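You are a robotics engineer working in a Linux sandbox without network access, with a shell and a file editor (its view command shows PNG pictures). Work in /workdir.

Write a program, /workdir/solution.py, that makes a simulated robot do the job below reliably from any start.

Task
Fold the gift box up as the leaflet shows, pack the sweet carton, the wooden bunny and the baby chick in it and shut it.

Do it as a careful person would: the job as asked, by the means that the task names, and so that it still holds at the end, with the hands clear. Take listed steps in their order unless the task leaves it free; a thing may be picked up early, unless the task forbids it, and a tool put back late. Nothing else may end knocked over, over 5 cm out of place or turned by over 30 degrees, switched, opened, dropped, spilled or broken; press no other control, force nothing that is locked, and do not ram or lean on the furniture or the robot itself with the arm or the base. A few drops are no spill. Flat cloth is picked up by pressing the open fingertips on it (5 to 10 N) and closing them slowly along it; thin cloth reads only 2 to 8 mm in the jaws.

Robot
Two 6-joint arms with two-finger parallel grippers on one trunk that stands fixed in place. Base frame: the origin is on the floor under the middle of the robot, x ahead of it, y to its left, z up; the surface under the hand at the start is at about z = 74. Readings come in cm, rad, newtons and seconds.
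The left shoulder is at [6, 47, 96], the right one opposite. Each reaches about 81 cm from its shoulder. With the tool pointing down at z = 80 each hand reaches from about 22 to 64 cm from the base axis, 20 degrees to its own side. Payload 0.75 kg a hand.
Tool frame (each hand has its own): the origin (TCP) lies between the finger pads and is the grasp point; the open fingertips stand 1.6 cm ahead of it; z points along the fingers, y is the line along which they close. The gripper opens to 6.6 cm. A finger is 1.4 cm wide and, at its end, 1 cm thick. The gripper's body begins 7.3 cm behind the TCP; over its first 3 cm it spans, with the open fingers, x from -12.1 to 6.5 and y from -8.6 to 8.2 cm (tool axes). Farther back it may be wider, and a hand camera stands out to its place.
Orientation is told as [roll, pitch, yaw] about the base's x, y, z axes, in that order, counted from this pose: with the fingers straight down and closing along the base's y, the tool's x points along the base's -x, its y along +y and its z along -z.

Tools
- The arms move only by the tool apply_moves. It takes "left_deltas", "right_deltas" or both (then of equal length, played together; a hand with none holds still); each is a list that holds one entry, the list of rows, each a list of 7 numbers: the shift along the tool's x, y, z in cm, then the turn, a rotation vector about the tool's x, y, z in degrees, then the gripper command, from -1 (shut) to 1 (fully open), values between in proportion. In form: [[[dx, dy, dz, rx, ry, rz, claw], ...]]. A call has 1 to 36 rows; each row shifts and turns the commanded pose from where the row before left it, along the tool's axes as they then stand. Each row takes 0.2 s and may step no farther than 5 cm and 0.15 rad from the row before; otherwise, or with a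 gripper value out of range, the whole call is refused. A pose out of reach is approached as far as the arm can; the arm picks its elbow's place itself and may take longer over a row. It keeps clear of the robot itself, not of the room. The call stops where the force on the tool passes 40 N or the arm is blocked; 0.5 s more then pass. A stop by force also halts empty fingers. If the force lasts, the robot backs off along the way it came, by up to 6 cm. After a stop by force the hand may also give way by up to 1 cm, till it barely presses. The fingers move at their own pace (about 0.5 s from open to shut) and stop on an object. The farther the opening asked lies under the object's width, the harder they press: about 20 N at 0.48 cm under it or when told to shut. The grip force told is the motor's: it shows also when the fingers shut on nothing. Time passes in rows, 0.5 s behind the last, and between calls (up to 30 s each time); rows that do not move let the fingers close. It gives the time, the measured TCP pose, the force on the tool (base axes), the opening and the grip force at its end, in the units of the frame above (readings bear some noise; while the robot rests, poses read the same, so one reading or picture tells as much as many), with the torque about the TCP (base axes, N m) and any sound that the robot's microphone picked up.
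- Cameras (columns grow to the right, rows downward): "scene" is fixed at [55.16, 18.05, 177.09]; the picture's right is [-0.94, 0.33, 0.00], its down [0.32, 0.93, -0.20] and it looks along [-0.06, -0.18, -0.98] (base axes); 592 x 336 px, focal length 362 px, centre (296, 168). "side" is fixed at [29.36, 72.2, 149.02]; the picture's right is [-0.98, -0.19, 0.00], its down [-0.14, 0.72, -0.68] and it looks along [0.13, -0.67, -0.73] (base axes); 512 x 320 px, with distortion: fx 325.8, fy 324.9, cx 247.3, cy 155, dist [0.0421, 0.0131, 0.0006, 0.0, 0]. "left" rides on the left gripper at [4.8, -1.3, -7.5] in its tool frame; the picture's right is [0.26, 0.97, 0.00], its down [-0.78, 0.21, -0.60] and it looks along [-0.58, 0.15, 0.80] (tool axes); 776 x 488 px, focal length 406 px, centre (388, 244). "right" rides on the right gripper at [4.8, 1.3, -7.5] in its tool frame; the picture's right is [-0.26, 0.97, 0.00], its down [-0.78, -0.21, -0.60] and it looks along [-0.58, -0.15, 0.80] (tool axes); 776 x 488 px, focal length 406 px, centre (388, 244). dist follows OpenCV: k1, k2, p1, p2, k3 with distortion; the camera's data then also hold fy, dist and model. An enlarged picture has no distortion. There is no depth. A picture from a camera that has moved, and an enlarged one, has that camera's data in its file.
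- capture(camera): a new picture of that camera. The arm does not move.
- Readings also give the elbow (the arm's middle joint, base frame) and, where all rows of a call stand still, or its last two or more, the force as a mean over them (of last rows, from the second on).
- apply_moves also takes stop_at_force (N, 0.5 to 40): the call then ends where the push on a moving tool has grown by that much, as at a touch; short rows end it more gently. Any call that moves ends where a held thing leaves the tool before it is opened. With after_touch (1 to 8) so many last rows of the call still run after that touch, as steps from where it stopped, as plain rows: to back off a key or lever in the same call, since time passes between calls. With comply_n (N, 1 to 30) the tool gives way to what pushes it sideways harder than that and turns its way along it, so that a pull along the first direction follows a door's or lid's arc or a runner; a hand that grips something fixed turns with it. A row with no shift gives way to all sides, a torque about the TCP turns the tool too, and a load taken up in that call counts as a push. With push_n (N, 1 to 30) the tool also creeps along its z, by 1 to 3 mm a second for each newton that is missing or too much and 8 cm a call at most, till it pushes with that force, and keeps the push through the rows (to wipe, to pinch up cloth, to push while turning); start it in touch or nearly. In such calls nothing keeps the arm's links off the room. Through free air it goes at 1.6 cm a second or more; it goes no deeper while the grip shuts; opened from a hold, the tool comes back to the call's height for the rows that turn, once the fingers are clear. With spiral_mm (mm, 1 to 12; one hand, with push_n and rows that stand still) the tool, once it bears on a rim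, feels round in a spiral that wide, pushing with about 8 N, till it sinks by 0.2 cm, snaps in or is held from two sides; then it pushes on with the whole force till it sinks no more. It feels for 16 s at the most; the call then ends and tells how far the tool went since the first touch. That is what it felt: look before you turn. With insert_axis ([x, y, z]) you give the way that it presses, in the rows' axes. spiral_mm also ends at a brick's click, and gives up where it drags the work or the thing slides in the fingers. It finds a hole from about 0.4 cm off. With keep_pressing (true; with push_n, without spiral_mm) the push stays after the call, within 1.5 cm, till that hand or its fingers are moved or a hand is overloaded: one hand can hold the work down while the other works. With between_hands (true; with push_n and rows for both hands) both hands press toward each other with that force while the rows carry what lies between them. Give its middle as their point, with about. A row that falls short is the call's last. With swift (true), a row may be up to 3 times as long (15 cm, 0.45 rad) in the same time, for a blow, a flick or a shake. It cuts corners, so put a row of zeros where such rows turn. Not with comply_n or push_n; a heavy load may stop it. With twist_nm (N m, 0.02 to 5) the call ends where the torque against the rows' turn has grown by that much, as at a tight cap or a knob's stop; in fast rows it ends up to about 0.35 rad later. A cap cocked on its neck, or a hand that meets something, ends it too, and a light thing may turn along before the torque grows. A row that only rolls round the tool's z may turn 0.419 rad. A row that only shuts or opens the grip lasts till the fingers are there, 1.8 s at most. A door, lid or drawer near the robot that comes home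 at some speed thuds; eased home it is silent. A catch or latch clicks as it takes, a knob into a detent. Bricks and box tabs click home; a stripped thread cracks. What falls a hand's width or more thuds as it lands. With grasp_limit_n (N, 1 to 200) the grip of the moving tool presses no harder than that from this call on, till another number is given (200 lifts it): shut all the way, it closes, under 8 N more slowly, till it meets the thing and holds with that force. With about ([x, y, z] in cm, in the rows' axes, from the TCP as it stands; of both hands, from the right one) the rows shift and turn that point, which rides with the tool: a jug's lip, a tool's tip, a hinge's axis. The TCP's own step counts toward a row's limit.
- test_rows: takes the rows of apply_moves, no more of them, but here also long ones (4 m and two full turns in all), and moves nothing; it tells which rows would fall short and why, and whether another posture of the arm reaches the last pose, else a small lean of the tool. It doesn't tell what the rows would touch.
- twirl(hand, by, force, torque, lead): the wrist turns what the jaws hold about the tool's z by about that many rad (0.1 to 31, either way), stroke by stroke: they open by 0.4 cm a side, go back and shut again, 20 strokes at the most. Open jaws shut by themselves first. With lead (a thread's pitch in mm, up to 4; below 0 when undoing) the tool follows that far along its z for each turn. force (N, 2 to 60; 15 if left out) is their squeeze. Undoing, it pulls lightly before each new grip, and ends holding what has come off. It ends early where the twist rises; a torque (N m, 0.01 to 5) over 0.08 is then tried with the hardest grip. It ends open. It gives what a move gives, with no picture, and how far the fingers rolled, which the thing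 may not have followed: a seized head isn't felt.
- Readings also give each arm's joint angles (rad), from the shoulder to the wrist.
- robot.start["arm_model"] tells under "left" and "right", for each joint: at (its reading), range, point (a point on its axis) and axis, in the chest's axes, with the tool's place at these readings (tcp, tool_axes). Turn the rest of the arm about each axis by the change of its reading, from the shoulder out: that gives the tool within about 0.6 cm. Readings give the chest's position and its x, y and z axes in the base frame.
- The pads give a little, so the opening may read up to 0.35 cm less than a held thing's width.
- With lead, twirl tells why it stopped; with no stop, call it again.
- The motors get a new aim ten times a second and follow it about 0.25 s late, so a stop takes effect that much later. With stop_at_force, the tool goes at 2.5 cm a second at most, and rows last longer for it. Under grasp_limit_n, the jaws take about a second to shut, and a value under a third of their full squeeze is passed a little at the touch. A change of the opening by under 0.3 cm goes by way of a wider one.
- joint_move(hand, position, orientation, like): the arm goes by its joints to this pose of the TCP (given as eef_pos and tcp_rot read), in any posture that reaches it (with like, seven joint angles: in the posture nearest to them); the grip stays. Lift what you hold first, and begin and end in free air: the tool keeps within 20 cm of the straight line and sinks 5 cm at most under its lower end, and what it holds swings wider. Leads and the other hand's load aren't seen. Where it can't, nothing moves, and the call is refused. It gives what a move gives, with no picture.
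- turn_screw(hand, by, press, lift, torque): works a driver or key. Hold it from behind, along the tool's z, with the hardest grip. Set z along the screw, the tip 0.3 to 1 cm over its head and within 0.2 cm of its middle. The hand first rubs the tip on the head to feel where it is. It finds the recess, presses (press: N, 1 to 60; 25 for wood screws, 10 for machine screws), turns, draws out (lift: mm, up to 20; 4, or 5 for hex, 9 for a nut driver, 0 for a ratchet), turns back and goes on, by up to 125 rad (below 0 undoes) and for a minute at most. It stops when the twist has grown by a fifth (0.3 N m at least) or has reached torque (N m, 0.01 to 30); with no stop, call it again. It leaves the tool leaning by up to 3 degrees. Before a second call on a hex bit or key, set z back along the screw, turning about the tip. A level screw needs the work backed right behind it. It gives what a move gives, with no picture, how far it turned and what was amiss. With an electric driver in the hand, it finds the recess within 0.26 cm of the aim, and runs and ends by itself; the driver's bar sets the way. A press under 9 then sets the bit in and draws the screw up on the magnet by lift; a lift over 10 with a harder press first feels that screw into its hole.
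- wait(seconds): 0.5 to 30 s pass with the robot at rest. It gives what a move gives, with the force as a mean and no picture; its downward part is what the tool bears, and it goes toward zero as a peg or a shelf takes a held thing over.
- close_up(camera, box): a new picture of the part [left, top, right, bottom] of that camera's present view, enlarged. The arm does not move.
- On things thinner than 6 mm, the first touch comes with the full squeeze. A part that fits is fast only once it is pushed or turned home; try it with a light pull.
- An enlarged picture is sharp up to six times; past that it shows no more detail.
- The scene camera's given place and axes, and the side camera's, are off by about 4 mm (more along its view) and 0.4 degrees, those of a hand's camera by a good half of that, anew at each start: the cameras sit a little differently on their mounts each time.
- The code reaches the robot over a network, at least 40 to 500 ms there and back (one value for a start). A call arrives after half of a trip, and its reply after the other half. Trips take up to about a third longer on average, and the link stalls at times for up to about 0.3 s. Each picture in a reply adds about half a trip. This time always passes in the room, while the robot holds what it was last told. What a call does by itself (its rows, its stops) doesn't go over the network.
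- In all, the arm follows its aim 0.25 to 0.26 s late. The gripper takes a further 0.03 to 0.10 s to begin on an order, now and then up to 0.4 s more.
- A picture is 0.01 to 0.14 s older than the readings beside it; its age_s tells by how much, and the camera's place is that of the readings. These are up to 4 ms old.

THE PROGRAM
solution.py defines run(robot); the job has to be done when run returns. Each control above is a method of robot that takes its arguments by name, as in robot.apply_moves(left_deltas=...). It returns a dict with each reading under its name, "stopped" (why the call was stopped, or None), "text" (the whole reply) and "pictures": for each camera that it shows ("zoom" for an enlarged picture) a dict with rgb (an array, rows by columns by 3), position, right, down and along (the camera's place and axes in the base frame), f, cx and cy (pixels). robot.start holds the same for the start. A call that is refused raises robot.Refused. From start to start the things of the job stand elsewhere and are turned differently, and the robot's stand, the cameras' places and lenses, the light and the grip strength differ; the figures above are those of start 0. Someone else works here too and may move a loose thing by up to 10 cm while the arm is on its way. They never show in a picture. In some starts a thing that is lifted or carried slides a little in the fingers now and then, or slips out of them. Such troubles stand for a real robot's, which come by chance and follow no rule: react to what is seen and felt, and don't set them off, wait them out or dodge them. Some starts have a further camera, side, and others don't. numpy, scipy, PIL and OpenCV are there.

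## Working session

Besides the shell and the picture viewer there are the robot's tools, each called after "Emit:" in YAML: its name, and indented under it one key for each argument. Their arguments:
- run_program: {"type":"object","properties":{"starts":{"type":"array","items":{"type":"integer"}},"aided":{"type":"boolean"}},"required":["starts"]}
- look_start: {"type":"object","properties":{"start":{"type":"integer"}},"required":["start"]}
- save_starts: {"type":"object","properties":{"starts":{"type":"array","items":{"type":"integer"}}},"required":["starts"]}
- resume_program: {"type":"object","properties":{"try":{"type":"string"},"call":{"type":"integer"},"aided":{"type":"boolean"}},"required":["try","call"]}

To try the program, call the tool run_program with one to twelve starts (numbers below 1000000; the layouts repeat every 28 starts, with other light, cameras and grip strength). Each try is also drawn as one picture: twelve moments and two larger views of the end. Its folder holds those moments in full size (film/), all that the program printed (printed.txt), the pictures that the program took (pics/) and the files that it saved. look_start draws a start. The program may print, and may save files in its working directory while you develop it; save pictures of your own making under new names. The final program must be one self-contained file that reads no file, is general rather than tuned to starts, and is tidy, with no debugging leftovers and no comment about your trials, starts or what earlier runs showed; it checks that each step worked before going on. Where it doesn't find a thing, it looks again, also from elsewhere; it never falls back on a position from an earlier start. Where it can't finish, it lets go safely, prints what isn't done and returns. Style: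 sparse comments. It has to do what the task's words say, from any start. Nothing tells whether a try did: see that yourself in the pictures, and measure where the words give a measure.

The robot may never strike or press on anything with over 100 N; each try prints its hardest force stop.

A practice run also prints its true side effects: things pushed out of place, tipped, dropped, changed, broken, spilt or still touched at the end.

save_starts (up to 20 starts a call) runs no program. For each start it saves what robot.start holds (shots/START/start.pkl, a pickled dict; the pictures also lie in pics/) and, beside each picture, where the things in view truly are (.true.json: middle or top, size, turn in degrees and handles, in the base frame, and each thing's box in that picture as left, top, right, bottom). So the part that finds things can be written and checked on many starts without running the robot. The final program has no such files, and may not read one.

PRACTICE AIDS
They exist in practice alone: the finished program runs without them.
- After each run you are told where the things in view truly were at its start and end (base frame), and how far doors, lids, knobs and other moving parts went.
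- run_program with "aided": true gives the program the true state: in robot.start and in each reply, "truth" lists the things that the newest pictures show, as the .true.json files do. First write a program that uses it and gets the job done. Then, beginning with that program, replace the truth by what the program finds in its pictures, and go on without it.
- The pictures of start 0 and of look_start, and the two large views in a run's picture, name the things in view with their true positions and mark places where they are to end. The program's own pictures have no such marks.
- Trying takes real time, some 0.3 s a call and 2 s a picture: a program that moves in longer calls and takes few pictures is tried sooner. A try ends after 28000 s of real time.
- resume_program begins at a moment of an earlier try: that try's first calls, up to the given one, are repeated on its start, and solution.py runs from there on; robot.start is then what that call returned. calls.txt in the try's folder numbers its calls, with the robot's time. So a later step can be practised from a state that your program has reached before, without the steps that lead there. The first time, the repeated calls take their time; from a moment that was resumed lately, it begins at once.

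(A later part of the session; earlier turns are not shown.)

Emit:
run_program:
  starts: [0,2,15,21,22,5,18,19]
  aided: true

```text
start 0: the program ran to its end; ended at 261 s after 128 calls; force stops 0; side effects: gift box is still touched; picture: runs/066_start0/film.png
truly, at the start (base frame, cm): gift box middle [36.9, 21.0, 74.1], turned -96.0 degrees; sweet carton middle [56.2, -12.0, 75.5], turned -46.0 degrees; gift box inside top [37.3, 21.0, 74.2], turned -96.0 degrees; wooden bunny middle [50.6, -18.0, 75.3], turned -136.0 degrees; baby chick middle [44.6, -23.3, 76.1], turned -46.0 degrees; gift box right inner wall middle [34.8, 2.6, 74.1], turned to 0.0 degrees (shut 90.0, open 0.0); gift box right front ear middle [27.5, 10.8, 74.1], turned to -0.0 degrees (shut 90.0, open 0.0); gift box front wall middle [28.6, 22.0, 74.1], turned to -0.0 degrees (shut 90.0, open 0.0); gift box right outer wall middle [35.5, 9.0, 74.1], turned to -0.0 degrees (shut 90.0, open 0.0); gift box right wall top middle [35.2, 5.8, 74.1], turned to 0.0 degrees (shut 90.0, open 0.0); gift tray middle [50.5, -17.6, 74.5], turned -46.0 degrees; gift box right back ear middle [43.8, 9.0, 74.1], turned to 0.0 degrees (shut 90.0, open 0.0); gift box back wall middle [45.2, 20.1, 74.1], turned to -0.0 degrees (shut 90.0, open 0.0); gift box left front ear middle [30.0, 33.1, 74.1], turned to -0.0 degrees (shut 90.0, open 0.0); gift box left outer wall middle [38.2, 33.1, 74.1], turned to -0.0 degrees (shut 90.0, open 0.0); gift box left back ear middle [46.3, 31.2, 74.1], turned to 0.0 degrees (shut 90.0, open 0.0)
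truly, at the end (base frame, cm): gift box middle [39.0, 19.0, 74.1], turned -119.0 degrees; sweet carton middle [56.2, -12.0, 75.5], turned -46.0 degrees; gift box inside top [39.4, 18.8, 74.2], turned -119.0 degrees; wooden bunny middle [50.6, -18.0, 75.3], turned -136.0 degrees; baby chick middle [44.6, -23.3, 76.1], turned -46.0 degrees; gift box right outer wall middle [33.2, 8.4, 74.1], turned to 0.0 degrees (shut 90.0, open 0.0); gift box right front ear middle [26.5, 13.2, 74.1], turned to 0.0 degrees (shut 90.0, open 0.0); gift box right wall top middle [31.7, 5.6, 74.1], turned to -0.0 degrees (shut 90.0, open 0.0); gift box front wall middle [31.8, 23.0, 74.1], turned to 0.0 degrees (shut 90.0, open 0.0); gift box right inner wall middle [30.1, 2.8, 74.1], turned to -0.0 degrees (shut 90.0, open 0.0); gift box right back ear middle [40.8, 5.3, 74.1], turned to 0.0 degrees (shut 90.0, open 0.0); gift box back wall middle [46.4, 15.0, 74.1], turned to -0.0 degrees (shut 90.0, open 0.0); gift box left front ear middle [37.3, 32.8, 74.1], turned to 0.0 degrees (shut 90.0, open 0.0); gift box left outer wall middle [44.9, 29.6, 74.1], turned to 0.1 degrees (shut 90.0, open 0.0); gift box right lid wing middle [48.6, 1.8, 74.1], turned to 0.0 degrees (shut 90.0, open 0.0); gift box lid middle [53.6, 11.0, 74.1], turned to 0.1 degrees (shut 90.0, open 0.0)
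truly, parts that move: gift box right inner wall turns from 90 (shut) to 0 (open) degrees: 0 at the start, 0 to 0 on the way, -0 at the end; gift box right front ear turns from 90 (shut) to 0 (open) degrees: -0 at the start, -0 to -0 on the way, 0 at the end; gift box front wall turns from 90 (shut) to 0 (open) degrees: -0 at the start, -0 to 0.1 on the way, 0 at the end; gift box right outer wall turns from 90 (shut) to 0 (open) degrees: -0 at the start, -0 to -0 on the way, 0 at the end; gift box right wall top turns from 90 (shut) to 0 (open) degrees: 0 at the start, 0 to 0 on the way, -0 at the end; gift box right back ear turns from 90 (shut) to 0 (open) degrees: 0 at the start, 0 to 0 on the way, 0 at the end; gift box back wall turns from 90 (shut) to 0 (open) degrees: -0 at the start, -0 to 0.2 on the way, -0 at the end; gift box left front ear turns from 90 (shut) to 0 (open) degrees: -0 at the start, -0 to -0 on the way, 0 at the end

start 2: the program ran to its end; ended at 1030 s after 408 calls; force stops 0; side effects: gift box front is still touched; picture: runs/066_start2/film.png
truly, at the start (base frame, cm): gift box middle [28.3, 2.4, 74.1], turned -115.0 degrees; sweet carton middle [41.9, -26.7, 75.5], turned -64.0 degrees; gift box inside top [28.6, 2.2, 74.2], turned -115.0 degrees; wooden bunny middle [34.7, -30.7, 75.3], turned -154.0 degrees; baby chick middle [27.3, -33.9, 76.1], turned -64.0 degrees; gift tray middle [34.7, -30.3, 74.5], turned -64.0 degrees; gift box back wall middle [35.8, -1.2, 74.1], turned to -0.0 degrees (shut 90.0, open 0.0); gift box front wall middle [20.7, 6.0, 74.1], turned to 0.0 degrees (shut 90.0, open 0.0); gift box right lid wing middle [38.9, -14.2, 74.1], turned to 0.0 degrees (shut 90.0,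 open 0.0); gift box left outer wall middle [33.4, 13.4, 74.1], turned to -0.0 degrees (shut 90.0, open 0.0); gift box right outer wall middle [23.1, -8.5, 74.1], turned to -0.0 degrees (shut 90.0, open 0.0); gift box left back ear middle [40.4, 9.0, 74.1], turned to 0.0 degrees (shut 90.0, open 0.0); gift box left front ear middle [25.6, 16.0, 74.1], turned to -0.0 degrees (shut 90.0, open 0.0); gift box right back ear middle [30.9, -11.2, 74.1], turned to 0.0 degrees (shut 90.0, open 0.0); gift box left wall top middle [34.8, 16.3, 74.1], turned to 0.0 degrees (shut 90.0, open 0.0); gift box right wall top middle [21.7, -11.4, 74.1], turned to 0.0 degrees (shut 90.0, open 0.0)
truly, at the end (base frame, cm): gift box middle [43.0, 7.5, 74.1], turned -95.0 degrees; sweet carton middle [41.8, -26.8, 75.5], turned -64.0 degrees; gift box inside top [43.4, 7.5, 74.2], turned -95.0 degrees; wooden bunny middle [34.7, -30.8, 75.3], turned -154.0 degrees; baby chick middle [27.3, -33.9, 76.1], turned -64.0 degrees; gift box front wall middle [37.6, 8.0, 77.1], turned to 89.4 degrees (shut 90.0, open 0.0); gift box left front ear middle [40.7, 16.7, 77.0], turned to 88.1 degrees (shut 90.0, open 0.0); gift box left back ear middle [47.3, 16.2, 77.4], turned to 86.3 degrees (shut 90.0, open 0.0); gift box right front ear middle [39.2, -1.1, 77.0], turned to 88.0 degrees (shut 90.0, open 0.0); gift box back wall middle [48.9, 7.0, 77.1], turned to 78.2 degrees (shut 90.0, open 0.0); gift box left outer wall middle [44.0, 19.6, 74.1], turned to 0.6 degrees (shut 90.0, open 0.0); gift box lid middle [49.3, 7.0, 85.2], turned to 14.7 degrees (shut 90.0, open 0.0); gift box right inner wall middle [42.1, -2.7, 80.5], turned to 78.8 degrees (shut 90.0, open 0.0); gift box right outer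 wall middle [42.0, -3.4, 76.5], turned to 51.7 degrees (shut 90.0, open 0.0); gift box right back ear middle [45.8, -1.7, 77.4], turned to 86.5 degrees (shut 90.0, open 0.0); gift box left wall top middle [44.3, 22.8, 74.2], turned to -0.1 degrees (shut 90.0, open 0.0)
truly, parts that move: gift box back wall turns from 90 (shut) to 0 (open) degrees: -0 at the start, -0 to 92.9 on the way, 78.2 at the end; gift box front wall turns from 90 (shut) to 0 (open) degrees: 0 at the start, 0 to 142.5 on the way, 89.4 at the end; gift box right lid wing turns from 90 (shut) to 0 (open) degrees: 0 at the start, -1.7 to 0.1 on the way, 0 at the end; gift box left outer wall turns from 90 (shut) to 0 (open) degrees: -0 at the start, -0.1 to 1.2 on the way, 0.6 at the end; gift box right outer wall turns from 90 (shut) to 0 (open) degrees: -0 at the start, -0 to 90.5 on the way, 51.7 at the end; gift box left back ear turns from 90 (shut) to 0 (open) degrees: 0 at the start, -1.3 to 146.5 on the way, 86.3 at the end; gift box left front ear turns from 90 (shut) to 0 (open) degrees: -0 at the start, -5.3 to 149.6 on the way, 88.1 at the end; gift box right back ear turns from 90 (shut) to 0 (open) degrees: 0 at the start, -8.1 to 149.8 on the way, 86.5 at the end

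start 15: the program ran to its end; ended at 534 s after 215 calls; force stops 0; side effects: gift box is still touched; picture: runs/066_start15/film.png
truly, at the start (base frame, cm): gift box middle [30.1, 15.3, 74.1], turned -74.0 degrees; sweet carton middle [52.8, 1.5, 75.5], turned -3.0 degrees; gift box inside top [30.5, 15.4, 74.2], turned -74.0 degrees; wooden bunny middle [52.8, -6.7, 75.3], turned -93.0 degrees; baby chick middle [52.0, -14.7, 76.1], turned -3.0 degrees; gift box right inner wall middle [35.2, -2.5, 74.1], turned to 0.0 degrees (shut 90.0, open 0.0); gift box back wall middle [38.2, 17.6, 74.1], turned to -0.0 degrees (shut 90.0, open 0.0); gift box lid middle [46.1, 19.8, 74.1], turned to -0.0 degrees (shut 90.0, open 0.0); gift box left back ear middle [34.9, 28.3, 74.1], turned to 0.0 degrees (shut 90.0, open 0.0); gift box left lid wing middle [43.3, 29.9, 74.1], turned to 0.0 degrees (shut 90.0, open 0.0); gift box right wall top middle [34.3, 0.5, 74.1], turned to 0.0 degrees (shut 90.0, open 0.0); gift box right outer wall middle [33.4, 3.6, 74.1], turned to -0.0 degrees (shut 90.0, open 0.0); gift box tuck flap middle [53.7, 22.0, 74.1], turned to -0.0 degrees (shut 90.0, open 0.0); gift box right front ear middle [25.3, 2.3, 74.1], turned to -0.0 degrees (shut 90.0, open 0.0); gift box left outer wall middle [26.8, 26.9, 74.1], turned to -0.0 degrees (shut 90.0, open 0.0); gift box right lid wing middle [49.1, 9.7, 74.1], turned to 0.0 degrees (shut 90.0, open 0.0)
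truly, at the end (base frame, cm): gift box middle [41.2, 14.0, 74.1], turned -115.0 degrees; sweet carton middle [52.7, 1.1, 75.5], turned -2.0 degrees; gift box inside top [41.6, 13.9, 74.2], turned -115.0 degrees; wooden bunny middle [52.8, -7.1, 75.3], turned -92.0 degrees; baby chick middle [52.1, -15.1, 76.1], turned -2.0 degrees; gift box back wall middle [46.8, 11.4, 77.0], turned to 75.3 degrees (shut 90.0, open 0.0); gift box right outer wall middle [36.1, 3.1, 74.1], turned to 0.2 degrees (shut 90.0, open 0.0); gift box right back ear middle [42.0, 1.3, 76.8], turned to -1.1 degrees (shut 90.0, open 0.0); gift box front wall middle [33.7, 17.6, 74.2], turned to 1.4 degrees (shut 90.0, open 0.0); gift box right wall top middle [34.7, 0.1, 74.1], turned to -0.3 degrees (shut 90.0, open 0.0); gift box right front ear middle [29.1, 7.4, 74.2], turned to 0.9 degrees (shut 90.0, open 0.0); gift box lid middle [48.7, 10.5, 85.0], turned to -0.1 degrees (shut 90.0, open 0.0); gift box right lid wing middle [44.3, 1.0, 85.1], turned to -1.0 degrees (shut 90.0, open 0.0); gift box right inner wall middle [33.4, -2.7, 74.1], turned to 0.3 degrees (shut 90.0, open 0.0); gift box left back ear middle [51.5, 21.6, 76.8], turned to -1.1 degrees (shut 90.0, open 0.0); gift box left outer wall middle [46.4, 25.0, 74.1], turned to 0.0 degrees (shut 90.0, open 0.0)
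truly, parts that move: gift box right inner wall turns from 90 (shut) to 0 (open) degrees: 0 at the start, 0 to 0.5 on the way, 0.3 at the end; gift box back wall turns from 90 (shut) to 0 (open) degrees: -0 at the start, -0 to 87.2 on the way, 75.3 at the end; gift box lid turns from 90 (shut) to 0 (open) degrees: -0 at the start, -1.1 to 11.9 on the way, -0.1 at the end; gift box left back ear turns from 90 (shut) to 0 (open) degrees: 0 at the start, -1.4 to 0 on the way, -1.1 at the end; gift box left lid wing turns from 90 (shut) to 0 (open) degrees: 0 at the start, 0 to 0 on the way, -0 at the end; gift box right wall top turns from 90 (shut) to 0 (open) degrees: 0 at the start, -0.5 to 0 on the way, -0.3 at the end; gift box right outer wall turns from 90 (shut) to 0 (open) degrees: -0 at the start, -0 to 0.6 on the way, 0.2 at the end; gift box tuck flap turns from 90 (shut) to 0 (open) degrees: -0 at the start, -1 to 2 on the way, -0.9 at the end

start 21: the program ran to its end; ended at 272 s after 126 calls; force stops 0; side effects: gift box is still touched; picture: runs/066_start21/film.png
truly, at the start (base frame, cm): gift box middle [33.1, 17.9, 74.1], turned -100.0 degrees; sweet carton middle [49.7, -19.6, 75.5], turned -123.0 degrees; gift box inside top [33.5, 17.9, 74.2], turned -100.0 degrees; wooden bunny middle [42.6, -15.5, 75.3], turned 147.0 degrees; baby chick middle [36.1, -10.8, 76.1], turned -123.0 degrees; gift tray middle [43.0, -15.3, 74.5], turned -123.0 degrees; gift box right inner wall middle [29.8, -0.3, 74.1], turned to 0.0 degrees (shut 90.0, open 0.0); gift box front wall middle [25.0, 19.5, 74.1], turned to 0.0 degrees (shut 90.0, open 0.0); gift box right wall top middle [30.3, 2.9, 74.1], turned to 0.0 degrees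 (shut 90.0, open 0.0); gift box right outer wall middle [30.9, 6.0, 74.1], turned to -0.0 degrees (shut 90.0, open 0.0); gift box right front ear middle [23.1, 8.4, 74.1], turned to -0.0 degrees (shut 90.0, open 0.0); gift box back wall middle [41.4, 16.4, 74.1], turned to -0.0 degrees (shut 90.0, open 0.0); gift box right back ear middle [39.2, 5.4, 74.1], turned to 0.0 degrees (shut 90.0, open 0.0); gift box left front ear middle [27.1, 30.4, 74.1], turned to -0.0 degrees (shut 90.0, open 0.0); gift box left outer wall middle [35.3, 29.8, 74.1], turned to -0.0 degrees (shut 90.0, open 0.0); gift box left back ear middle [43.2, 27.5, 74.1], turned to 0.0 degrees (shut 90.0, open 0.0)
truly, at the end (base frame, cm): gift box middle [34.0, 17.5, 74.1], turned -121.0 degrees; sweet carton middle [49.7, -19.6, 75.5], turned -123.0 degrees; gift box inside top [34.3, 17.3, 74.2], turned -121.0 degrees; wooden bunny middle [42.6, -15.5, 75.3], turned 147.0 degrees; baby chick middle [36.1, -10.8, 76.1], turned -123.0 degrees; gift box right outer wall middle [27.7, 7.2, 74.1], turned to 0.0 degrees (shut 90.0, open 0.0); gift box back wall middle [41.1, 13.2, 74.1], turned to 0.0 degrees (shut 90.0, open 0.0); gift box right back ear middle [35.2, 3.7, 74.1], turned to 0.1 degrees (shut 90.0, open 0.0); gift box right wall top middle [26.0, 4.4, 74.1], turned to -0.0 degrees (shut 90.0, open 0.0); gift box front wall middle [26.8, 21.8, 74.1], turned to 0.1 degrees (shut 90.0, open 0.0); gift box right front ear middle [21.2, 12.2, 74.1], turned to 0.1 degrees (shut 90.0, open 0.0); gift box right inner wall middle [24.4, 1.7, 74.1], turned to -0.0 degrees (shut 90.0, open 0.0); gift box lid middle [48.2, 9.0, 74.1], turned to -0.0 degrees (shut 90.0, open 0.0); gift box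 right lid wing middle [42.8, -0.1, 74.1], turned to 0.4 degrees (shut 90.0, open 0.0); gift box left outer wall middle [40.2, 27.9, 74.1], turned to 0.0 degrees (shut 90.0, open 0.0); gift box left back ear middle [46.7, 22.9, 74.1], turned to 0.1 degrees (shut 90.0, open 0.0)
truly, parts that move: gift box right inner wall turns from 90 (shut) to 0 (open) degrees: 0 at the start, 0 to 0 on the way, -0 at the end; gift box front wall turns from 90 (shut) to 0 (open) degrees: 0 at the start, 0 to 0.1 on the way, 0.1 at the end; gift box right wall top turns from 90 (shut) to 0 (open) degrees: 0 at the start, 0 to 0 on the way, -0 at the end; gift box right outer wall turns from 90 (shut) to 0 (open) degrees: -0 at the start, -0 to 0.1 on the way, 0 at the end; gift box right front ear turns from 90 (shut) to 0 (open) degrees: -0 at the start, -0 to 0.1 on the way, 0.1 at the end; gift box back wall turns from 90 (shut) to 0 (open) degrees: -0 at the start, -0 to 0.2 on the way, 0 at the end; gift box right back ear turns from 90 (shut) to 0 (open) degrees: 0 at the start, 0 to 0.1 on the way, 0.1 at the end; gift box left front ear turns from 90 (shut) to 0 (open) degrees: -0 at the start, -0 to -0 on the way, -0 at the end

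start 22: the program ran to its end; ended at 960 s after 375 calls; force stops 0; side effects: gift box front is still touched; picture: runs/066_start22/film.png
truly, at the start (base frame, cm): gift box middle [38.1, 10.8, 74.1], turned -83.0 degrees; sweet carton middle [43.1, -22.4, 75.5], turned -16.0 degrees; gift box inside top [38.5, 10.8, 74.2], turned -83.0 degrees; wooden bunny middle [41.3, -30.4, 75.3], turned -106.0 degrees; baby chick middle [38.7, -38.0, 76.1], turned -16.0 degrees; gift tray middle [40.9, -30.1, 74.5], turned -16.0 degrees; gift box right inner wall middle [40.4, -7.6, 74.1], turned to 0.0 degrees (shut 90.0, open 0.0); gift box front wall middle [29.9, 9.7, 74.1], turned to 0.0 degrees (shut 90.0, open 0.0); gift box right wall top middle [40.0, -4.4, 74.1], turned to 0.0 degrees (shut 90.0, open 0.0); gift box right front ear middle [31.4, -1.3, 74.1], turned to -0.0 degrees (shut 90.0, open 0.0); gift box right outer wall middle [39.6, -1.2, 74.1], turned to -0.0 degrees (shut 90.0, open 0.0); gift box left front ear middle [28.6, 20.9, 74.1], turned to -0.0 degrees (shut 90.0, open 0.0); gift box back wall middle [46.4, 11.8, 74.1], turned to -0.0 degrees (shut 90.0, open 0.0); gift box right back ear middle [47.6, 0.7, 74.1], turned to 0.0 degrees (shut 90.0, open 0.0); gift box left outer wall middle [36.6, 22.8, 74.1], turned to -0.0 degrees (shut 90.0, open 0.0); gift box left wall top middle [36.2, 26.0, 74.1], turned to 0.0 degrees (shut 90.0, open 0.0)
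truly, at the end (base frame, cm): gift box middle [41.6, 10.4, 74.1], turned -95.0 degrees; sweet carton middle [42.0, -25.3, 75.5], turned -15.0 degrees; gift box inside top [42.0, 10.4, 74.2], turned -95.0 degrees; wooden bunny middle [41.3, -30.4, 75.3], turned -106.0 degrees; baby chick middle [38.7, -38.0, 76.1], turned -16.0 degrees; gift box front wall middle [36.2, 10.9, 77.1], turned to 89.4 degrees (shut 90.0, open 0.0); gift box left front ear middle [39.3, 19.6, 77.0], turned to 87.8 degrees (shut 90.0, open 0.0); gift box right front ear middle [37.8, 1.7, 77.0], turned to 87.1 degrees (shut 90.0, open 0.0); gift box back wall middle [47.4, 9.9, 77.1], turned to 80.9 degrees (shut 90.0, open 0.0); gift box left back ear middle [45.8, 19.1, 77.3], turned to 86.6 degrees (shut 90.0, open 0.0); gift box right inner wall middle [40.7, 0.4, 80.3], turned to 80.8 degrees (shut 90.0, open 0.0); gift box right outer wall middle [40.7, -0.5, 76.5], turned to 51.7 degrees (shut 90.0, open 0.0); gift box lid middle [47.5, 9.9, 85.3], turned to 13.6 degrees (shut 90.0, open 0.0); gift box right back ear middle [44.3, 1.2, 77.3], turned to 87.6 degrees (shut 90.0, open 0.0); gift box left outer wall middle [42.6, 22.5, 74.1], turned to 0.3 degrees (shut 90.0, open 0.0); gift box right wall top middle [40.5, -2.4, 79.1], turned to 28.0 degrees (shut 90.0, open 0.0)
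truly, parts that move: gift box right inner wall turns from 90 (shut) to 0 (open) degrees: 0 at the start, 0 to 136.4 on the way, 80.8 at the end; gift box front wall turns from 90 (shut) to 0 (open) degrees: 0 at the start, 0 to 150.8 on the way, 89.4 at the end; gift box right wall top turns from 90 (shut) to 0 (open) degrees: 0 at the start, -0.5 to 53.4 on the way, 28 at the end; gift box right front ear turns from 90 (shut) to 0 (open) degrees: -0 at the start, -23 to 147.2 on the way, 87.1 at the end; gift box right outer wall turns from 90 (shut) to 0 (open) degrees: -0 at the start, -0.1 to 90.4 on the way, 51.7 at the end; gift box left front ear turns from 90 (shut) to 0 (open) degrees: -0 at the start, -23 to 148.5 on the way, 87.8 at the end; gift box back wall turns from 90 (shut) to 0 (open) degrees: -0 at the start, -0 to 95.3 on the way, 80.9 at the end; gift box right back ear turns from 90 (shut) to 0 (open) degrees: 0 at the start, -27.5 to 148.6 on the way, 87.6 at the end

start 5: the program ran to its end; ended at 901 s after 402 calls; force stops 0; side effects: gift box front is still touched; picture: runs/066_start5/film.png
truly, at the start (base frame, cm): gift box middle [34.9, 8.1, 74.1], turned -87.0 degrees; sweet carton middle [54.2, -16.2, 75.5], turned -12.0 degrees; gift box inside top [35.3, 8.1, 74.2], turned -87.0 degrees; wooden bunny middle [52.9, -24.3, 75.3], turned -102.0 degrees; baby chick middle [50.8, -32.0, 76.1], turned -12.0 degrees; gift box right inner wall middle [35.8, -10.4, 74.1], turned to 0.0 degrees (shut 90.0, open 0.0); gift box right wall top middle [35.6, -7.2, 74.1], turned to 0.0 degrees (shut 90.0, open 0.0); gift box right outer wall middle [35.5, -4.0, 74.1], turned to -0.0 degrees (shut 90.0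, open 0.0); gift tray middle [52.5, -24.0, 74.5], turned -12.0 degrees; gift box right back ear middle [43.6, -2.7, 74.1], turned to 0.0 degrees (shut 90.0, open 0.0); gift box right front ear middle [27.2, -3.5, 74.1], turned to -0.0 degrees (shut 90.0, open 0.0); gift box front wall middle [26.6, 7.7, 74.1], turned to 0.0 degrees (shut 90.0, open 0.0); gift box right lid wing middle [52.1, -1.6, 74.1], turned to 0.0 degrees (shut 90.0, open 0.0); gift box left front ear middle [26.2, 18.9, 74.1], turned to -0.0 degrees (shut 90.0, open 0.0); gift box left outer wall middle [34.3, 20.2, 74.1], turned to -0.0 degrees (shut 90.0, open 0.0); gift box back wall middle [43.2, 8.5, 74.1], turned to -0.0 degrees (shut 90.0, open 0.0)
truly, at the end (base frame, cm): gift box middle [42.3, 8.2, 74.1], turned -97.0 degrees; sweet carton middle [54.2, -16.2, 75.5], turned -12.0 degrees; gift box inside top [42.7, 8.2, 74.2], turned -97.0 degrees; wooden bunny middle [52.9, -24.3, 75.3], turned -102.0 degrees; baby chick middle [50.8, -32.0, 76.1], turned -12.0 degrees; gift box front wall middle [37.0, 8.9, 77.1], turned to 89.0 degrees (shut 90.0, open 0.0); gift box left front ear middle [40.4, 17.4, 77.0], turned to 87.8 degrees (shut 90.0, open 0.0); gift box left back ear middle [46.8, 16.8, 77.2], turned to 85.7 degrees (shut 90.0, open 0.0); gift box left outer wall middle [43.8, 20.2, 74.1], turned to 0.1 degrees (shut 90.0, open 0.0); gift box back wall middle [48.0, 7.5, 77.1], turned to 83.4 degrees (shut 90.0, open 0.0); gift box right front ear middle [38.2, -0.3, 77.0], turned to 88.0 degrees (shut 90.0, open 0.0); gift box lid middle [47.8, 7.5, 85.3], turned to 12.4 degrees (shut 90.0, open 0.0); gift box left wall top middle [44.2, 23.4, 74.1], turned to -0.0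 degrees (shut 90.0, open 0.0); gift box left lid wing middle [49.1, 18.0, 85.4], turned to 0.2 degrees (shut 90.0, open 0.0); gift box right inner wall middle [41.1, -1.7, 80.1], turned to 71.2 degrees (shut 90.0, open 0.0); gift box right back ear middle [44.6, -1.1, 77.2], turned to 86.1 degrees (shut 90.0, open 0.0)
truly, parts that move: gift box right inner wall turns from 90 (shut) to 0 (open) degrees: 0 at the start, 0 to 137.6 on the way, 71.2 at the end; gift box right wall top turns from 90 (shut) to 0 (open) degrees: 0 at the start, -2.2 to 83.5 on the way, 40.7 at the end; gift box right outer wall turns from 90 (shut) to 0 (open) degrees: -0 at the start, -0.1 to 90.6 on the way, 51.8 at the end; gift box right back ear turns from 90 (shut) to 0 (open) degrees: 0 at the start, -9.2 to 149.6 on the way, 86.1 at the end; gift box right front ear turns from 90 (shut) to 0 (open) degrees: -0 at the start, -0.6 to 148.7 on the way, 88 at the end; gift box front wall turns from 90 (shut) to 0 (open) degrees: 0 at the start, 0 to 137.9 on the way, 89 at the end; gift box right lid wing turns from 90 (shut) to 0 (open) degrees: 0 at the start, -0.8 to 0 on the way, -0 at the end; gift box left front ear turns from 90 (shut) to 0 (open) degrees: -0 at the start, -0.6 to 149 on the way, 87.8 at the end

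start 18: the program ran to its end; ended at 961 s after 413 calls; force stops 0; side effects: gift box front is still touched; picture: runs/066_start18/film.png
truly, at the start (base frame, cm): gift box middle [25.2, 8.6, 74.1], turned -117.0 degrees; sweet carton middle [43.0, -22.4, 75.5], turned -73.0 degrees; gift box inside top [25.5, 8.4, 74.2], turned -117.0 degrees; wooden bunny middle [35.3, -25.3, 75.3], turned -163.0 degrees; baby chick middle [27.5, -27.2, 76.1], turned -73.0 degrees; gift box back wall middle [32.6, 4.8, 74.1], turned to -0.0 degrees (shut 90.0, open 0.0); gift box lid middle [40.0, 1.1, 74.1], turned to -0.0 degrees (shut 90.0, open 0.0); gift tray middle [35.4, -24.8, 74.5], turned -73.0 degrees; gift box right back ear middle [27.5, -5.1, 74.1], turned to 0.0 degrees (shut 90.0, open 0.0); gift box right lid wing middle [35.4, -8.3, 74.1], turned to 0.0 degrees (shut 90.0, open 0.0); gift box left lid wing middle [44.8, 10.5, 74.1], turned to 0.0 degrees (shut 90.0, open 0.0); gift box left back ear middle [37.5, 14.9, 74.1], turned to 0.0 degrees (shut 90.0, open 0.0); gift box tuck flap middle [47.1, -2.4, 74.1], turned to -0.0 degrees (shut 90.0, open 0.0); gift box right outer wall middle [19.7, -2.2, 74.1], turned to -0.0 degrees (shut 90.0, open 0.0); gift box left outer wall middle [30.6, 19.4, 74.1], turned to -0.0 degrees (shut 90.0, open 0.0); gift box front wall middle [17.7, 12.3, 74.1], turned to 0.0 degrees (shut 90.0, open 0.0)
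truly, at the end (base frame, cm): gift box middle [42.6, 10.1, 74.1], turned -95.0 degrees; sweet carton middle [43.0, -22.4, 75.5], turned -73.0 degrees; gift box inside top [43.0, 10.1, 74.2], turned -95.0 degrees; wooden bunny middle [35.3, -25.3, 75.3], turned -163.0 degrees; baby chick middle [27.5, -27.2, 76.1], turned -73.0 degrees; gift box front wall middle [37.3, 10.6, 77.1], turned to 89.3 degrees (shut 90.0, open 0.0); gift box left front ear middle [40.4, 19.3, 77.0], turned to 86.2 degrees (shut 90.0, open 0.0); gift box left back ear middle [46.5, 18.8, 77.0], turned to 86.2 degrees (shut 90.0, open 0.0); gift box left outer wall middle [43.7, 22.2, 74.1], turned to 0.6 degrees (shut 90.0, open 0.0); gift box back wall middle [48.1, 9.6, 77.1], turned to 87.9 degrees (shut 90.0, open 0.0); gift box lid middle [47.5, 9.7, 85.3], turned to 9.2 degrees (shut 90.0, open 0.0); gift box right front ear middle [38.8, 1.4, 77.0], turned to 86.8 degrees (shut 90.0, open 0.0); gift box left wall top middle [43.9, 25.4, 74.2], turned to 0.1 degrees (shut 90.0, open 0.0); gift box left lid wing middle [48.4, 20.1, 85.4], turned to 0.0 degrees (shut 90.0, open 0.0); gift box right inner wall middle [41.8, 0.0, 80.8], turned to 36.2 degrees (shut 90.0, open 0.0); gift box right back ear middle [45.0, 0.9, 77.0], turned to 87.7 degrees (shut 90.0, open 0.0)
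truly, parts that move: gift box back wall turns from 90 (shut) to 0 (open) degrees: -0 at the start, -0 to 93.8 on the way, 87.9 at the end; gift box lid turns from 90 (shut) to 0 (open) degrees: -0 at the start, -0.7 to 31.5 on the way, 9.2 at the end; gift box right back ear turns from 90 (shut) to 0 (open) degrees: 0 at the start, -27.6 to 155.6 on the way, 87.7 at the end; gift box right lid wing turns from 90 (shut) to 0 (open) degrees: 0 at the start, -14.5 to 0 on the way, -5.5 at the end; gift box left lid wing turns from 90 (shut) to 0 (open) degrees: 0 at the start, -0.1 to 0 on the way, 0 at the end; gift box left back ear turns from 90 (shut) to 0 (open) degrees: 0 at the start, -13.1 to 148.6 on the way, 86.2 at the end; gift box tuck flap turns from 90 (shut) to 0 (open) degrees: -0 at the start, -1.5 to 21.4 on the way, 7 at the end; gift box right outer wall turns from 90 (shut) to 0 (open) degrees: -0 at the start, -0.8 to 90.8 on the way, 59.5 at the end

start 19: the program ran to its end; ended at 1010 s after 417 calls; force stops 0; side effects: gift box front is still touched; picture: runs/066_start19/film.png
truly, at the start (base frame, cm): gift box middle [33.7, 10.3, 74.1], turned -68.0 degrees; sweet carton middle [49.5, -30.9, 75.5], turned -167.0 degrees; gift box inside top [34.1, 10.5, 74.2], turned -68.0 degrees; wooden bunny middle [47.2, -23.0, 75.3], turned 103.0 degrees; baby chick middle [45.8, -15.1, 76.1], turned -167.0 degrees; gift box back wall middle [41.4, 13.5, 74.1], turned to -0.0 degrees (shut 90.0, open 0.0); gift box front wall middle [26.0, 7.2, 74.1], turned to 0.0 degrees (shut 90.0, open 0.0); gift box left outer wall middle [29.1, 21.5, 74.1], turned to -0.0 degrees (shut 90.0, open 0.0); gift box right outer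 wall middle [38.2, -0.9, 74.1], turned to -0.0 degrees (shut 90.0, open 0.0); gift box left back ear middle [37.1, 23.8, 74.1], turned to 0.0 degrees (shut 90.0, open 0.0); gift box right back ear middle [45.5, 3.0, 74.1], turned to 0.0 degrees (shut 90.0, open 0.0); gift box left front ear middle [21.9, 17.6, 74.1], turned to -0.0 degrees (shut 90.0, open 0.0); gift box right front ear middle [30.3, -3.1, 74.1], turned to -0.0 degrees (shut 90.0, open 0.0); gift box left wall top middle [27.9, 24.5, 74.1], turned to 0.0 degrees (shut 90.0, open 0.0); gift tray middle [47.7, -23.1, 74.5], turned -167.0 degrees; gift box right wall top middle [39.5, -3.9, 74.1], turned to 0.0 degrees (shut 90.0, open 0.0)
truly, at the end (base frame, cm): gift box middle [37.3, 13.1, 74.1], turned -95.0 degrees; sweet carton middle [49.5, -30.9, 75.5], turned -167.0 degrees; gift box inside top [37.7, 13.0, 74.2], turned -95.0 degrees; wooden bunny middle [47.2, -23.0, 75.3], turned 103.0 degrees; baby chick middle [45.8, -15.1, 76.1], turned -167.0 degrees; gift box front wall middle [31.9, 13.6, 77.1], turned to 89.8 degrees (shut 90.0, open 0.0); gift box left front ear middle [35.1, 22.4, 76.9], turned to 84.9 degrees (shut 90.0, open 0.0); gift box right front ear middle [33.5, 4.5, 76.9], turned to 87.9 degrees (shut 90.0, open 0.0); gift box left back ear middle [41.8, 21.7, 77.4], turned to 86.1 degrees (shut 90.0, open 0.0); gift box back wall middle [43.2, 12.5, 77.0], turned to 77.6 degrees (shut 90.0, open 0.0); gift box left outer wall middle [38.4, 25.1, 74.1], turned to 0.4 degrees (shut 90.0, open 0.0); gift box right inner wall middle [36.3, 3.0, 80.3], turned to 79.7 degrees (shut 90.0, open 0.0); gift box lid middle [43.8, 12.5, 85.2], turned to 13.7 degrees (shut 90.0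, open 0.0); gift box right outer wall middle [36.3, 2.2, 76.5], turned to 51.7 degrees (shut 90.0, open 0.0); gift box right back ear middle [40.1, 3.8, 77.4], turned to 86.5 degrees (shut 90.0, open 0.0); gift box left wall top middle [38.7, 28.4, 74.1], turned to -0.0 degrees (shut 90.0, open 0.0)
truly, parts that move: gift box back wall turns from 90 (shut) to 0 (open) degrees: -0 at the start, -0 to 89.8 on the way, 77.6 at the end; gift box front wall turns from 90 (shut) to 0 (open) degrees: 0 at the start, 0 to 142.5 on the way, 89.8 at the end; gift box left outer wall turns from 90 (shut) to 0 (open) degrees: -0 at the start, -0 to 0.5 on the way, 0.4 at the end; gift box right outer wall turns from 90 (shut) to 0 (open) degrees: -0 at the start, -0.2 to 90.5 on the way, 51.7 at the end; gift box left back ear turns from 90 (shut) to 0 (open) degrees: 0 at the start, -1.4 to 146.1 on the way, 86.1 at the end; gift box right back ear turns from 90 (shut) to 0 (open) degrees: 0 at the start, -8 to 149.7 on the way, 86.5 at the end; gift box left front ear turns from 90 (shut) to 0 (open) degrees: -0 at the start, -5.3 to 144.1 on the way, 84.9 at the end; gift box right front ear turns from 90 (shut) to 0 (open) degrees: -0 at the start, -5.3 to 148.4 on the way, 87.9 at the end
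```

```bash
cd /workdir; ./lg 200 | grep -v '^cal'
```

```text
/workdir/runs/066_start0
41 85s cpu28 lift the back wall: l+0.6 -> box(37.0 21.1 -6) l1.2 -> box(37.5 20.8 -11)
65 134s cpu29 lift the back wall: l0.8 -> box(38.0 20.4 -15)
81 165s cpu30 lift the back wall: l0.9 -> box(38.4 20.0 -20)
96 196s cpu31 lift the back wall: l1.1 -> box(38.7 19.6 -24)
112 228s cpu31 lift the back wall: l0.9 -> box(39.1 19.1 -29)
128 260s cpu32 lift the back wall:
END could not lift the back wall
128 260s cpu32
/workdir/runs/066_start15
41 91s cpu26 lift the back wall: l+0.9 -> box(30.2 15.5 16) l2.0 -> box(30.4 15.6 14)
64 147s cpu27 lift the back wall: l1.9 -> Ba13 box(30.7 15.5 11) carton(19.0 -18.2 1.4 -13 t0) bunny(17.5 -26.2 1.2 -103 t0) chick(15.3 -33.9 2.0 -13 t0)
80 183s cpu27 raise the back wall: l0.8 -> Ba43 box(31.0 15.5 8)
90 214s cpu28 raise the back wall: l+0.9 ->  l0.9 -> Ba79
110 265s cpu29 move the box for the front wall: l2.7 -> box(39.8 14.9 -16)
122 306s cpu29 move the box for the front wall: l2.7 -> 
131 332s cpu30 lift the front wall: l+0.7 ->  l1.1 -> Ba78
155 379s cpu31 lift the front wall: l0.8 -> 
170 417s cpu32 lift the front wall: l0.8 -> 
185 455s cpu33 lift the front wall: l0.8 -> box(40.4 14.7 -21)
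200 492s cpu34 lift the front wall: l1.0 -> Ba75 box(41.3 14.2 -25)
215 530s cpu35 lift the front wall:
END could not lift the front wall
215 530s cpu35
/workdir/runs/066_start18
41 83s cpu27 lift the back wall: l+0.9 -> box(25.3 8.6 -27) l0.9 -> box(24.8 9.1 -33)
65 133s cpu28 lift the back wall: l0.8 -> Ba13 box(24.5 9.6 -39)
80 164s cpu29 raise the back wall: l-0.8 l+-2.2 r+0.9 ->  r1.0 -> Ba46 box(25.4 9.6 -31)
101 213s cpu36 raise the back wall: l+-9.2 r+1.1 ->  r1.1 -> Ba72 Li10 RW-6
121 264s cpu42 move the box for the front wall: l2.5 -> box(42.0 10.1 -11)
133 303s cpu42 lift the front wall: l+1.0 ->  l1.0 -> Fr7 Ba69 box(43.0 9.7 -14)
156 338s cpu43 lift the front wall: l1.0 -> 
171 371s cpu44 lift the front wall: l1.0 -> Fr57 box(44.1 9.2 -18)
186 403s cpu45 fold the back: l+0.7 ->  l0.7 -> Fr45 Ba81 Li14 Tu9 LBE-12 RBE-12
207 456s cpu47 fold the back: l1.1 -> 
217 488s cpu47 fold the front: l0.8 -> Fr84
229 527s cpu49 move the box for the right side: l2.6 -> Ba85 Li11 Tu7 box(42.2 10.1 -4)
241 561s cpu50 fold the left back ear: l+0.8 -> Fr90 Ba83 box(42.6 10.2 -4) l0.8 -> Ba78 LBE87
259 604s cpu53 fold the left front ear: l0.8 -> LFE86
269 634s cpu54 fold the right back ear: r+0.1 ->  r-0.1 -> RBE92
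290 682s cpu59 fold the right front ear: r0.9 -> RFE86
300 717s cpu59 square the back wall: r0.5 -> Ba89 RFE84 RBE90 box(42.9 10.1 -4)
312 750s cpu61 lift the right side: r2.3 -> RI29
326 775s cpu61 raise the right side: r1.2 -> RFE86 RO46 RT2 RI44
336 798s cpu62 roll the right side in: r0.8 -> Ba80 RBE88 RO67 RT24 RI78
353 835s cpu64 roll the right side in: r0.8 -> Li8 RO64 RT29 box(42.1 9.3 -6)
368 867s cpu65 roll the right side in: r1.1 -> Ba89 RO58 RT65 RI36 box(42.5 9.8 -5)
383 897s cpu66 roll the right side in: r1.0 -> RT67 box(42.8 10.1 -5)
398 928s cpu67 roll the right side in: r0.8 -> RO60 RT69
413 960s cpu68 roll the right side in:
END could not roll the right side in
413 960s cpu68
/workdir/runs/066_start19
41 88s cpu26 lift the back wall: l+1.5 -> box(33.5 10.6 23) l1.9 -> Ba4 box(33.7 10.6 21)
67 141s cpu27 lift the back wall: l1.9 -> Ba15 box(33.9 10.5 19)
81 171s cpu27 raise the back wall: l0.9 -> Ba42 box(34.2 10.4 15)
91 199s cpu28 raise the back wall: l+0.9 ->  l0.9 -> Ba79
111 247s cpu29 move the box for the front wall: l2.7 -> box(41.9 13.3 4)
123 285s cpu29 lift the front wall: l+0.5 ->  l0.8 -> Fr3 Ba76 box(42.9 13.2 -1)
147 328s cpu32 lift the front wall: l1.2 -> box(43.1 13.1 -3)
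161 361s cpu33 move the box for the front wall: l2.1 -> box(42.1 13.4 -12)
174 402s cpu33 lift the front wall: l+0.8 ->  l1.1 -> Fr52 box(43.4 12.8 -18)
198 443s cpu35 fold the back: l+0.9 ->  l1.0 -> Fr42 Ba86 Li16
219 499s cpu36 fold the front: l0.9 -> Fr84 box(43.8 12.7 -19)
231 541s cpu40 move the box for the right side: l2.7 -> Li14 box(36.4 13.2 -4)
243 578s cpu40 fold the left back ear: l+0.4 -> Fr90 Ba83 l0.5 -> Ba77 LBE86
262 629s cpu47 fold the left front ear: l0.8 -> LFE85
272 660s cpu48 fold the right back ear: r+0.9 ->  r0.9 -> RBE89
293 708s cpu50 fold the right front ear: r0.9 -> RFE88 box(36.7 13.1 -5)
305 747s cpu51 square the back wall: r0.5 -> Ba88
317 781s cpu52 lift the right side: r2.2 -> RI32 box(36.9 13.5 -4)
331 808s cpu53 raise the right side: r1.3 -> Ba86 RO45 RI43
341 833s cpu53 roll the right side in: r0.2 -> Ba81 RO52 RT24 RI80
357 870s cpu55 roll the right side in: r0.3 -> Ba84 RT28 box(36.8 13.1 -5)
372 904s cpu56 roll the right side in: r0.5 -> Ba81
387 938s cpu57 roll the right side in: r0.4 -> 
402 974s cpu59 roll the right side in: r0.3 -> Ba78 RBE86 box(37.0 13.4 -4)
417 1008s cpu60 roll the right side in:
END could not roll the right side in
417 1008s cpu60
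/workdir/runs/066_start2
41 94s cpu27 lift the back wall: l+0.5 -> box(27.7 2.5 -25) l0.5 -> box(27.7 2.5 -27)
67 152s cpu30 lift the back wall: l0.4 -> Ba2
83 188s cpu31 lift the back wall: l0.4 -> Ba14 box(27.6 2.5 -31)
98 223s cpu32 raise the back wall: l-0.7 l+-0.6 r+0.2 ->  r0.6 -> Ba46 box(28.2 2.7 -27)
119 280s cpu40 raise the back wall: l+-3.7 r+1.0 ->  r1.0 -> Ba79
139 336s cpu48 move the box for the front wall: l2.2 -> box(42.1 6.9 -12)
151 377s cpu49 lift the front wall: l+0.9 ->  l1.0 -> Fr4 Ba75 box(43.2 6.5 -16)
176 420s cpu50 lift the front wall: l0.8 -> Fr55 box(44.1 6.1 -19)
191 455s cpu51 fold the back: l+0.9 ->  l0.9 -> Fr43 Ba88 Li17
212 513s cpu53 fold the front: l0.8 -> Fr84 box(44.4 6.2 -20)
224 553s cpu55 move the box for the right side: l2.7 -> box(42.2 7.1 -4)
236 590s cpu56 fold the left back ear: l+0.2 -> Fr91 Ba85 Li15 l0.5 -> Ba79 LBE87
254 639s cpu62 fold the left front ear: l0.9 -> LFE88
266 677s cpu62 fold the right back ear: r+0.6 ->  r0.6 -> Ba76 RBE88
287 729s cpu65 fold the right front ear: r1.0 -> RFE88
297 766s cpu66 square the back wall: r0.8 -> Ba88
309 800s cpu66 lift the right side: r2.1 -> RI28
322 828s cpu67 raise the right side: r1.2 -> Fr89 Li13 RO45 RI43 box(42.5 7.2 -5)
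332 852s cpu67 roll the right side in: r0.6 -> Ba80 RO52 RT25 RI76
348 891s cpu69 roll the right side in: r0.5 -> Ba78 Li15 RBE86 RI78
363 925s cpu70 roll the right side in: r0.4 -> 
378 959s cpu72 roll the right side in: r0.4 -> box(42.4 7.5 -5)
393 993s cpu73 roll the right side in: r0.3 -> 
408 1028s cpu74 roll the right side in:
END could not roll the right side in
408 1028s cpu74
/workdir/runs/066_start21
41 86s cpu27 lift the back wall: l+0.9 -> box(33.9 17.5 -11) l1.4 -> box(34.1 17.4 -16)
66 139s cpu28 lift the back wall: l0.9 -> box(34.3 17.3 -20)
81 171s cpu28 lift the back wall: l1.0 -> box(34.5 17.2 -25)
97 205s cpu29 lift the back wall: l0.9 -> box(34.6 17.2 -29)
111 237s cpu29 lift the back wall: l1.0 -> box(34.8 17.1 -32)
126 270s cpu30 lift the back wall:
END could not lift the back wall
126 270s cpu30
/workdir/runs/066_start22
41 90s cpu25 lift the back wall: l+1.0 -> box(38.3 10.8 7) l1.0 -> Ba12 box(38.5 10.8 5)
67 143s cpu26 raise the back wall: l0.2 -> Ba42 box(38.6 10.8 2)
77 174s cpu27 raise the back wall: l+0.9 ->  l0.9 -> Ba79
97 225s cpu29 move the box for the front wall: l2.7 -> box(43.4 11.2 0)
109 263s cpu30 lift the front wall: l+0.7 ->  l1.3 -> Fr4 Ba76 box(44.4 11.0 -5)
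133 306s cpu31 lift the front wall: l1.6 -> Fr53 box(45.4 10.7 -8)
147 340s cpu32 fold the back: l+0.9 ->  l0.9 -> Fr44 Ba88 Li15 box(45.1 10.9 -8)
168 394s cpu33 fold the front: l0.9 -> Fr68 Ba85 box(47.7 9.9 -15)
180 434s cpu35 fold the back: l1.0 -> Fr48 Ba95 Tu14 LBE-12 RBE-12
190 466s cpu36 fold the front: l1.0 -> Fr89 LFE-9 RFE-9 box(49.0 9.3 -19)
202 510s cpu38 move the box for the right side: l1.6 -> Li14 box(41.7 10.1 -5)
214 552s cpu39 fold the left back ear: l+-0.2 -> Ba93 box(41.9 10.4 -4) l-0.1 -> Ba87 Li15 LBE87
232 599s cpu45 fold the left front ear: l0.7 -> LFE88
242 632s cpu46 fold the right back ear: r+0.2 ->  r0.2 -> Ba85 RBE88
263 685s cpu52 fold the right front ear: r0.8 -> RFE87
275 727s cpu54 lift the right side: r2.3 -> RI31
288 753s cpu54 raise the right side: r1.3 -> RO44 RI42 carton(2.8 -35.7 1.4 -11 t0)
298 778s cpu55 roll the right side in: r0.9 -> Ba81 RO52 RT23 RI81
315 819s cpu56 roll the right side in: r0.9 -> Li12 RT27
330 854s cpu58 roll the right side in: r0.9 -> 
345 888s cpu59 roll the right side in: r0.9 -> Li14
360 923s cpu60 roll the right side in: r0.9 -> 
375 958s cpu61 roll the right side in:
END could not roll the right side in
375 958s cpu61
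/workdir/runs/066_start5
41 84s cpu25 lift the back wall: l+0.9 -> box(35.1 7.9 3) l0.9 -> box(35.2 7.9 1)
67 133s cpu26 lift the back wall: l0.9 -> Ba12 box(35.4 7.9 -2)
83 164s cpu26 raise the back wall: l0.1 l+0.1 r+-0.5 ->  l-0.1 -> Ba43 box(35.6 7.8 -5)
104 214s cpu32 raise the back wall: l+1.0 ->  l1.0 -> Ba79
124 261s cpu33 move the box for the front wall: l2.7 -> box(42.1 8.3 -4)
136 296s cpu34 lift the front wall: l+0.9 ->  l0.9 -> Fr6 Ba75 box(43.1 8.0 -8)
159 333s cpu35 lift the front wall: l0.8 -> Fr57 box(43.6 7.8 -9)
174 365s cpu36 fold the back: l+0.9 ->  l1.2 -> Fr45 Ba88 Li16
195 415s cpu37 fold the front: l0.9 -> Fr81 box(44.3 7.7 -11)
207 452s cpu40 move the box for the right side: l2.7 -> Li14 box(42.3 8.3 -4)
219 488s cpu40 fold the left back ear: l+0.3 -> Fr90 Ba84 l0.6 -> Ba78 LBE86
237 535s cpu47 fold the left front ear: l0.9 -> LFE88
249 570s cpu48 fold the right back ear: r+0.8 ->  r0.8 -> Ba74 RBE89
270 613s cpu50 fold the right front ear: r1.2 -> RFE88
280 648s cpu51 square the back wall: r0.4 -> Ba88
292 681s cpu52 lift the right side: r2.1 -> RI24 box(42.6 8.5 -5)
305 705s cpu53 raise the right side: r1.2 -> Li12 RO44 RI42
315 727s cpu53 roll the right side in: r0.2 -> Ba84 RO52 RT25 RI81
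331 763s cpu55 roll the right side in: r0.2 -> Ba78 Li14 RBE86
346 794s cpu56 roll the right side in: r0.1 r+1.2 ->  r1.3 -> Ba84 RO62 RT16 box(43.0 8.5 -6)
373 842s cpu58 roll the right side in: r1.2 -> RO52 RT48 RI66 box(42.5 8.0 -7)
388 872s cpu58 roll the right side in: r1.4 -> Li12 RT41 RI71
402 900s cpu59 roll the right side in:
END could not roll the right side in
402 900s cpu59
19:48:45
```

```bash
cd /workdir; for r in runs/066_*; do echo $r; for f in $(ls -tr $r/ck_*); do echo -n "$(basename $f .pkl | cut -c4-)@$(stat -c %y $f | cut -c12-16) "; done; echo; done
```

```text
runs/066_start0
41@18:05 65@18:06 81@18:07 96@18:08 112@18:09 128@18:10 
runs/066_start15
41@18:05 64@18:06 80@18:07 90@18:08 110@18:10 122@18:10 131@18:11 155@18:11 170@18:12 185@18:13 200@18:14 215@18:16 
runs/066_start18
41@18:11 65@18:15 80@18:21 101@18:28 121@18:36 133@18:40 156@18:44 171@18:47 186@18:49 207@18:54 217@18:57 229@19:00 241@19:03 259@19:08 269@19:10 290@19:14 300@19:17 312@19:21 326@19:23 336@19:25 353@19:29 368@19:34 383@19:38 398@19:41 413@19:45 
runs/066_start19
41@18:05 67@18:07 81@18:08 91@18:09 111@18:10 123@18:10 147@18:11 161@18:12 174@18:12 198@18:13 219@18:15 231@18:17 243@18:19 262@18:21 272@18:22 293@18:24 305@18:26 317@18:27 331@18:28 341@18:29 357@18:31 372@18:33 387@18:34 402@18:36 417@18:37 
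runs/066_start2
41@18:05 67@18:07 83@18:08 98@18:09 119@18:10 139@18:11 151@18:12 176@18:13 191@18:14 212@18:16 224@18:18 236@18:19 254@18:21 266@18:23 287@18:25 297@18:26 309@18:28 322@18:29 332@18:30 348@18:32 363@18:34 378@18:35 393@18:36 408@18:38 
runs/066_start21
41@18:04 66@18:06 81@18:07 97@18:08 111@18:09 126@18:10 
runs/066_start22
41@18:05 67@18:07 77@18:08 97@18:09 109@18:10 133@18:11 147@18:11 168@18:12 180@18:13 190@18:15 202@18:17 214@18:18 232@18:20 242@18:22 263@18:24 275@18:26 288@18:27 298@18:28 315@18:30 330@18:32 345@18:34 360@18:35 375@18:37 
runs/066_start5
41@18:05 67@18:07 83@18:08 104@18:09 124@18:10 136@18:11 159@18:11 174@18:12 195@18:13 207@18:14 219@18:16 237@18:18 249@18:20 270@18:22 280@18:23 292@18:24 305@18:25 315@18:26 331@18:28 346@18:29 373@18:31 388@18:33 402@18:34 
```

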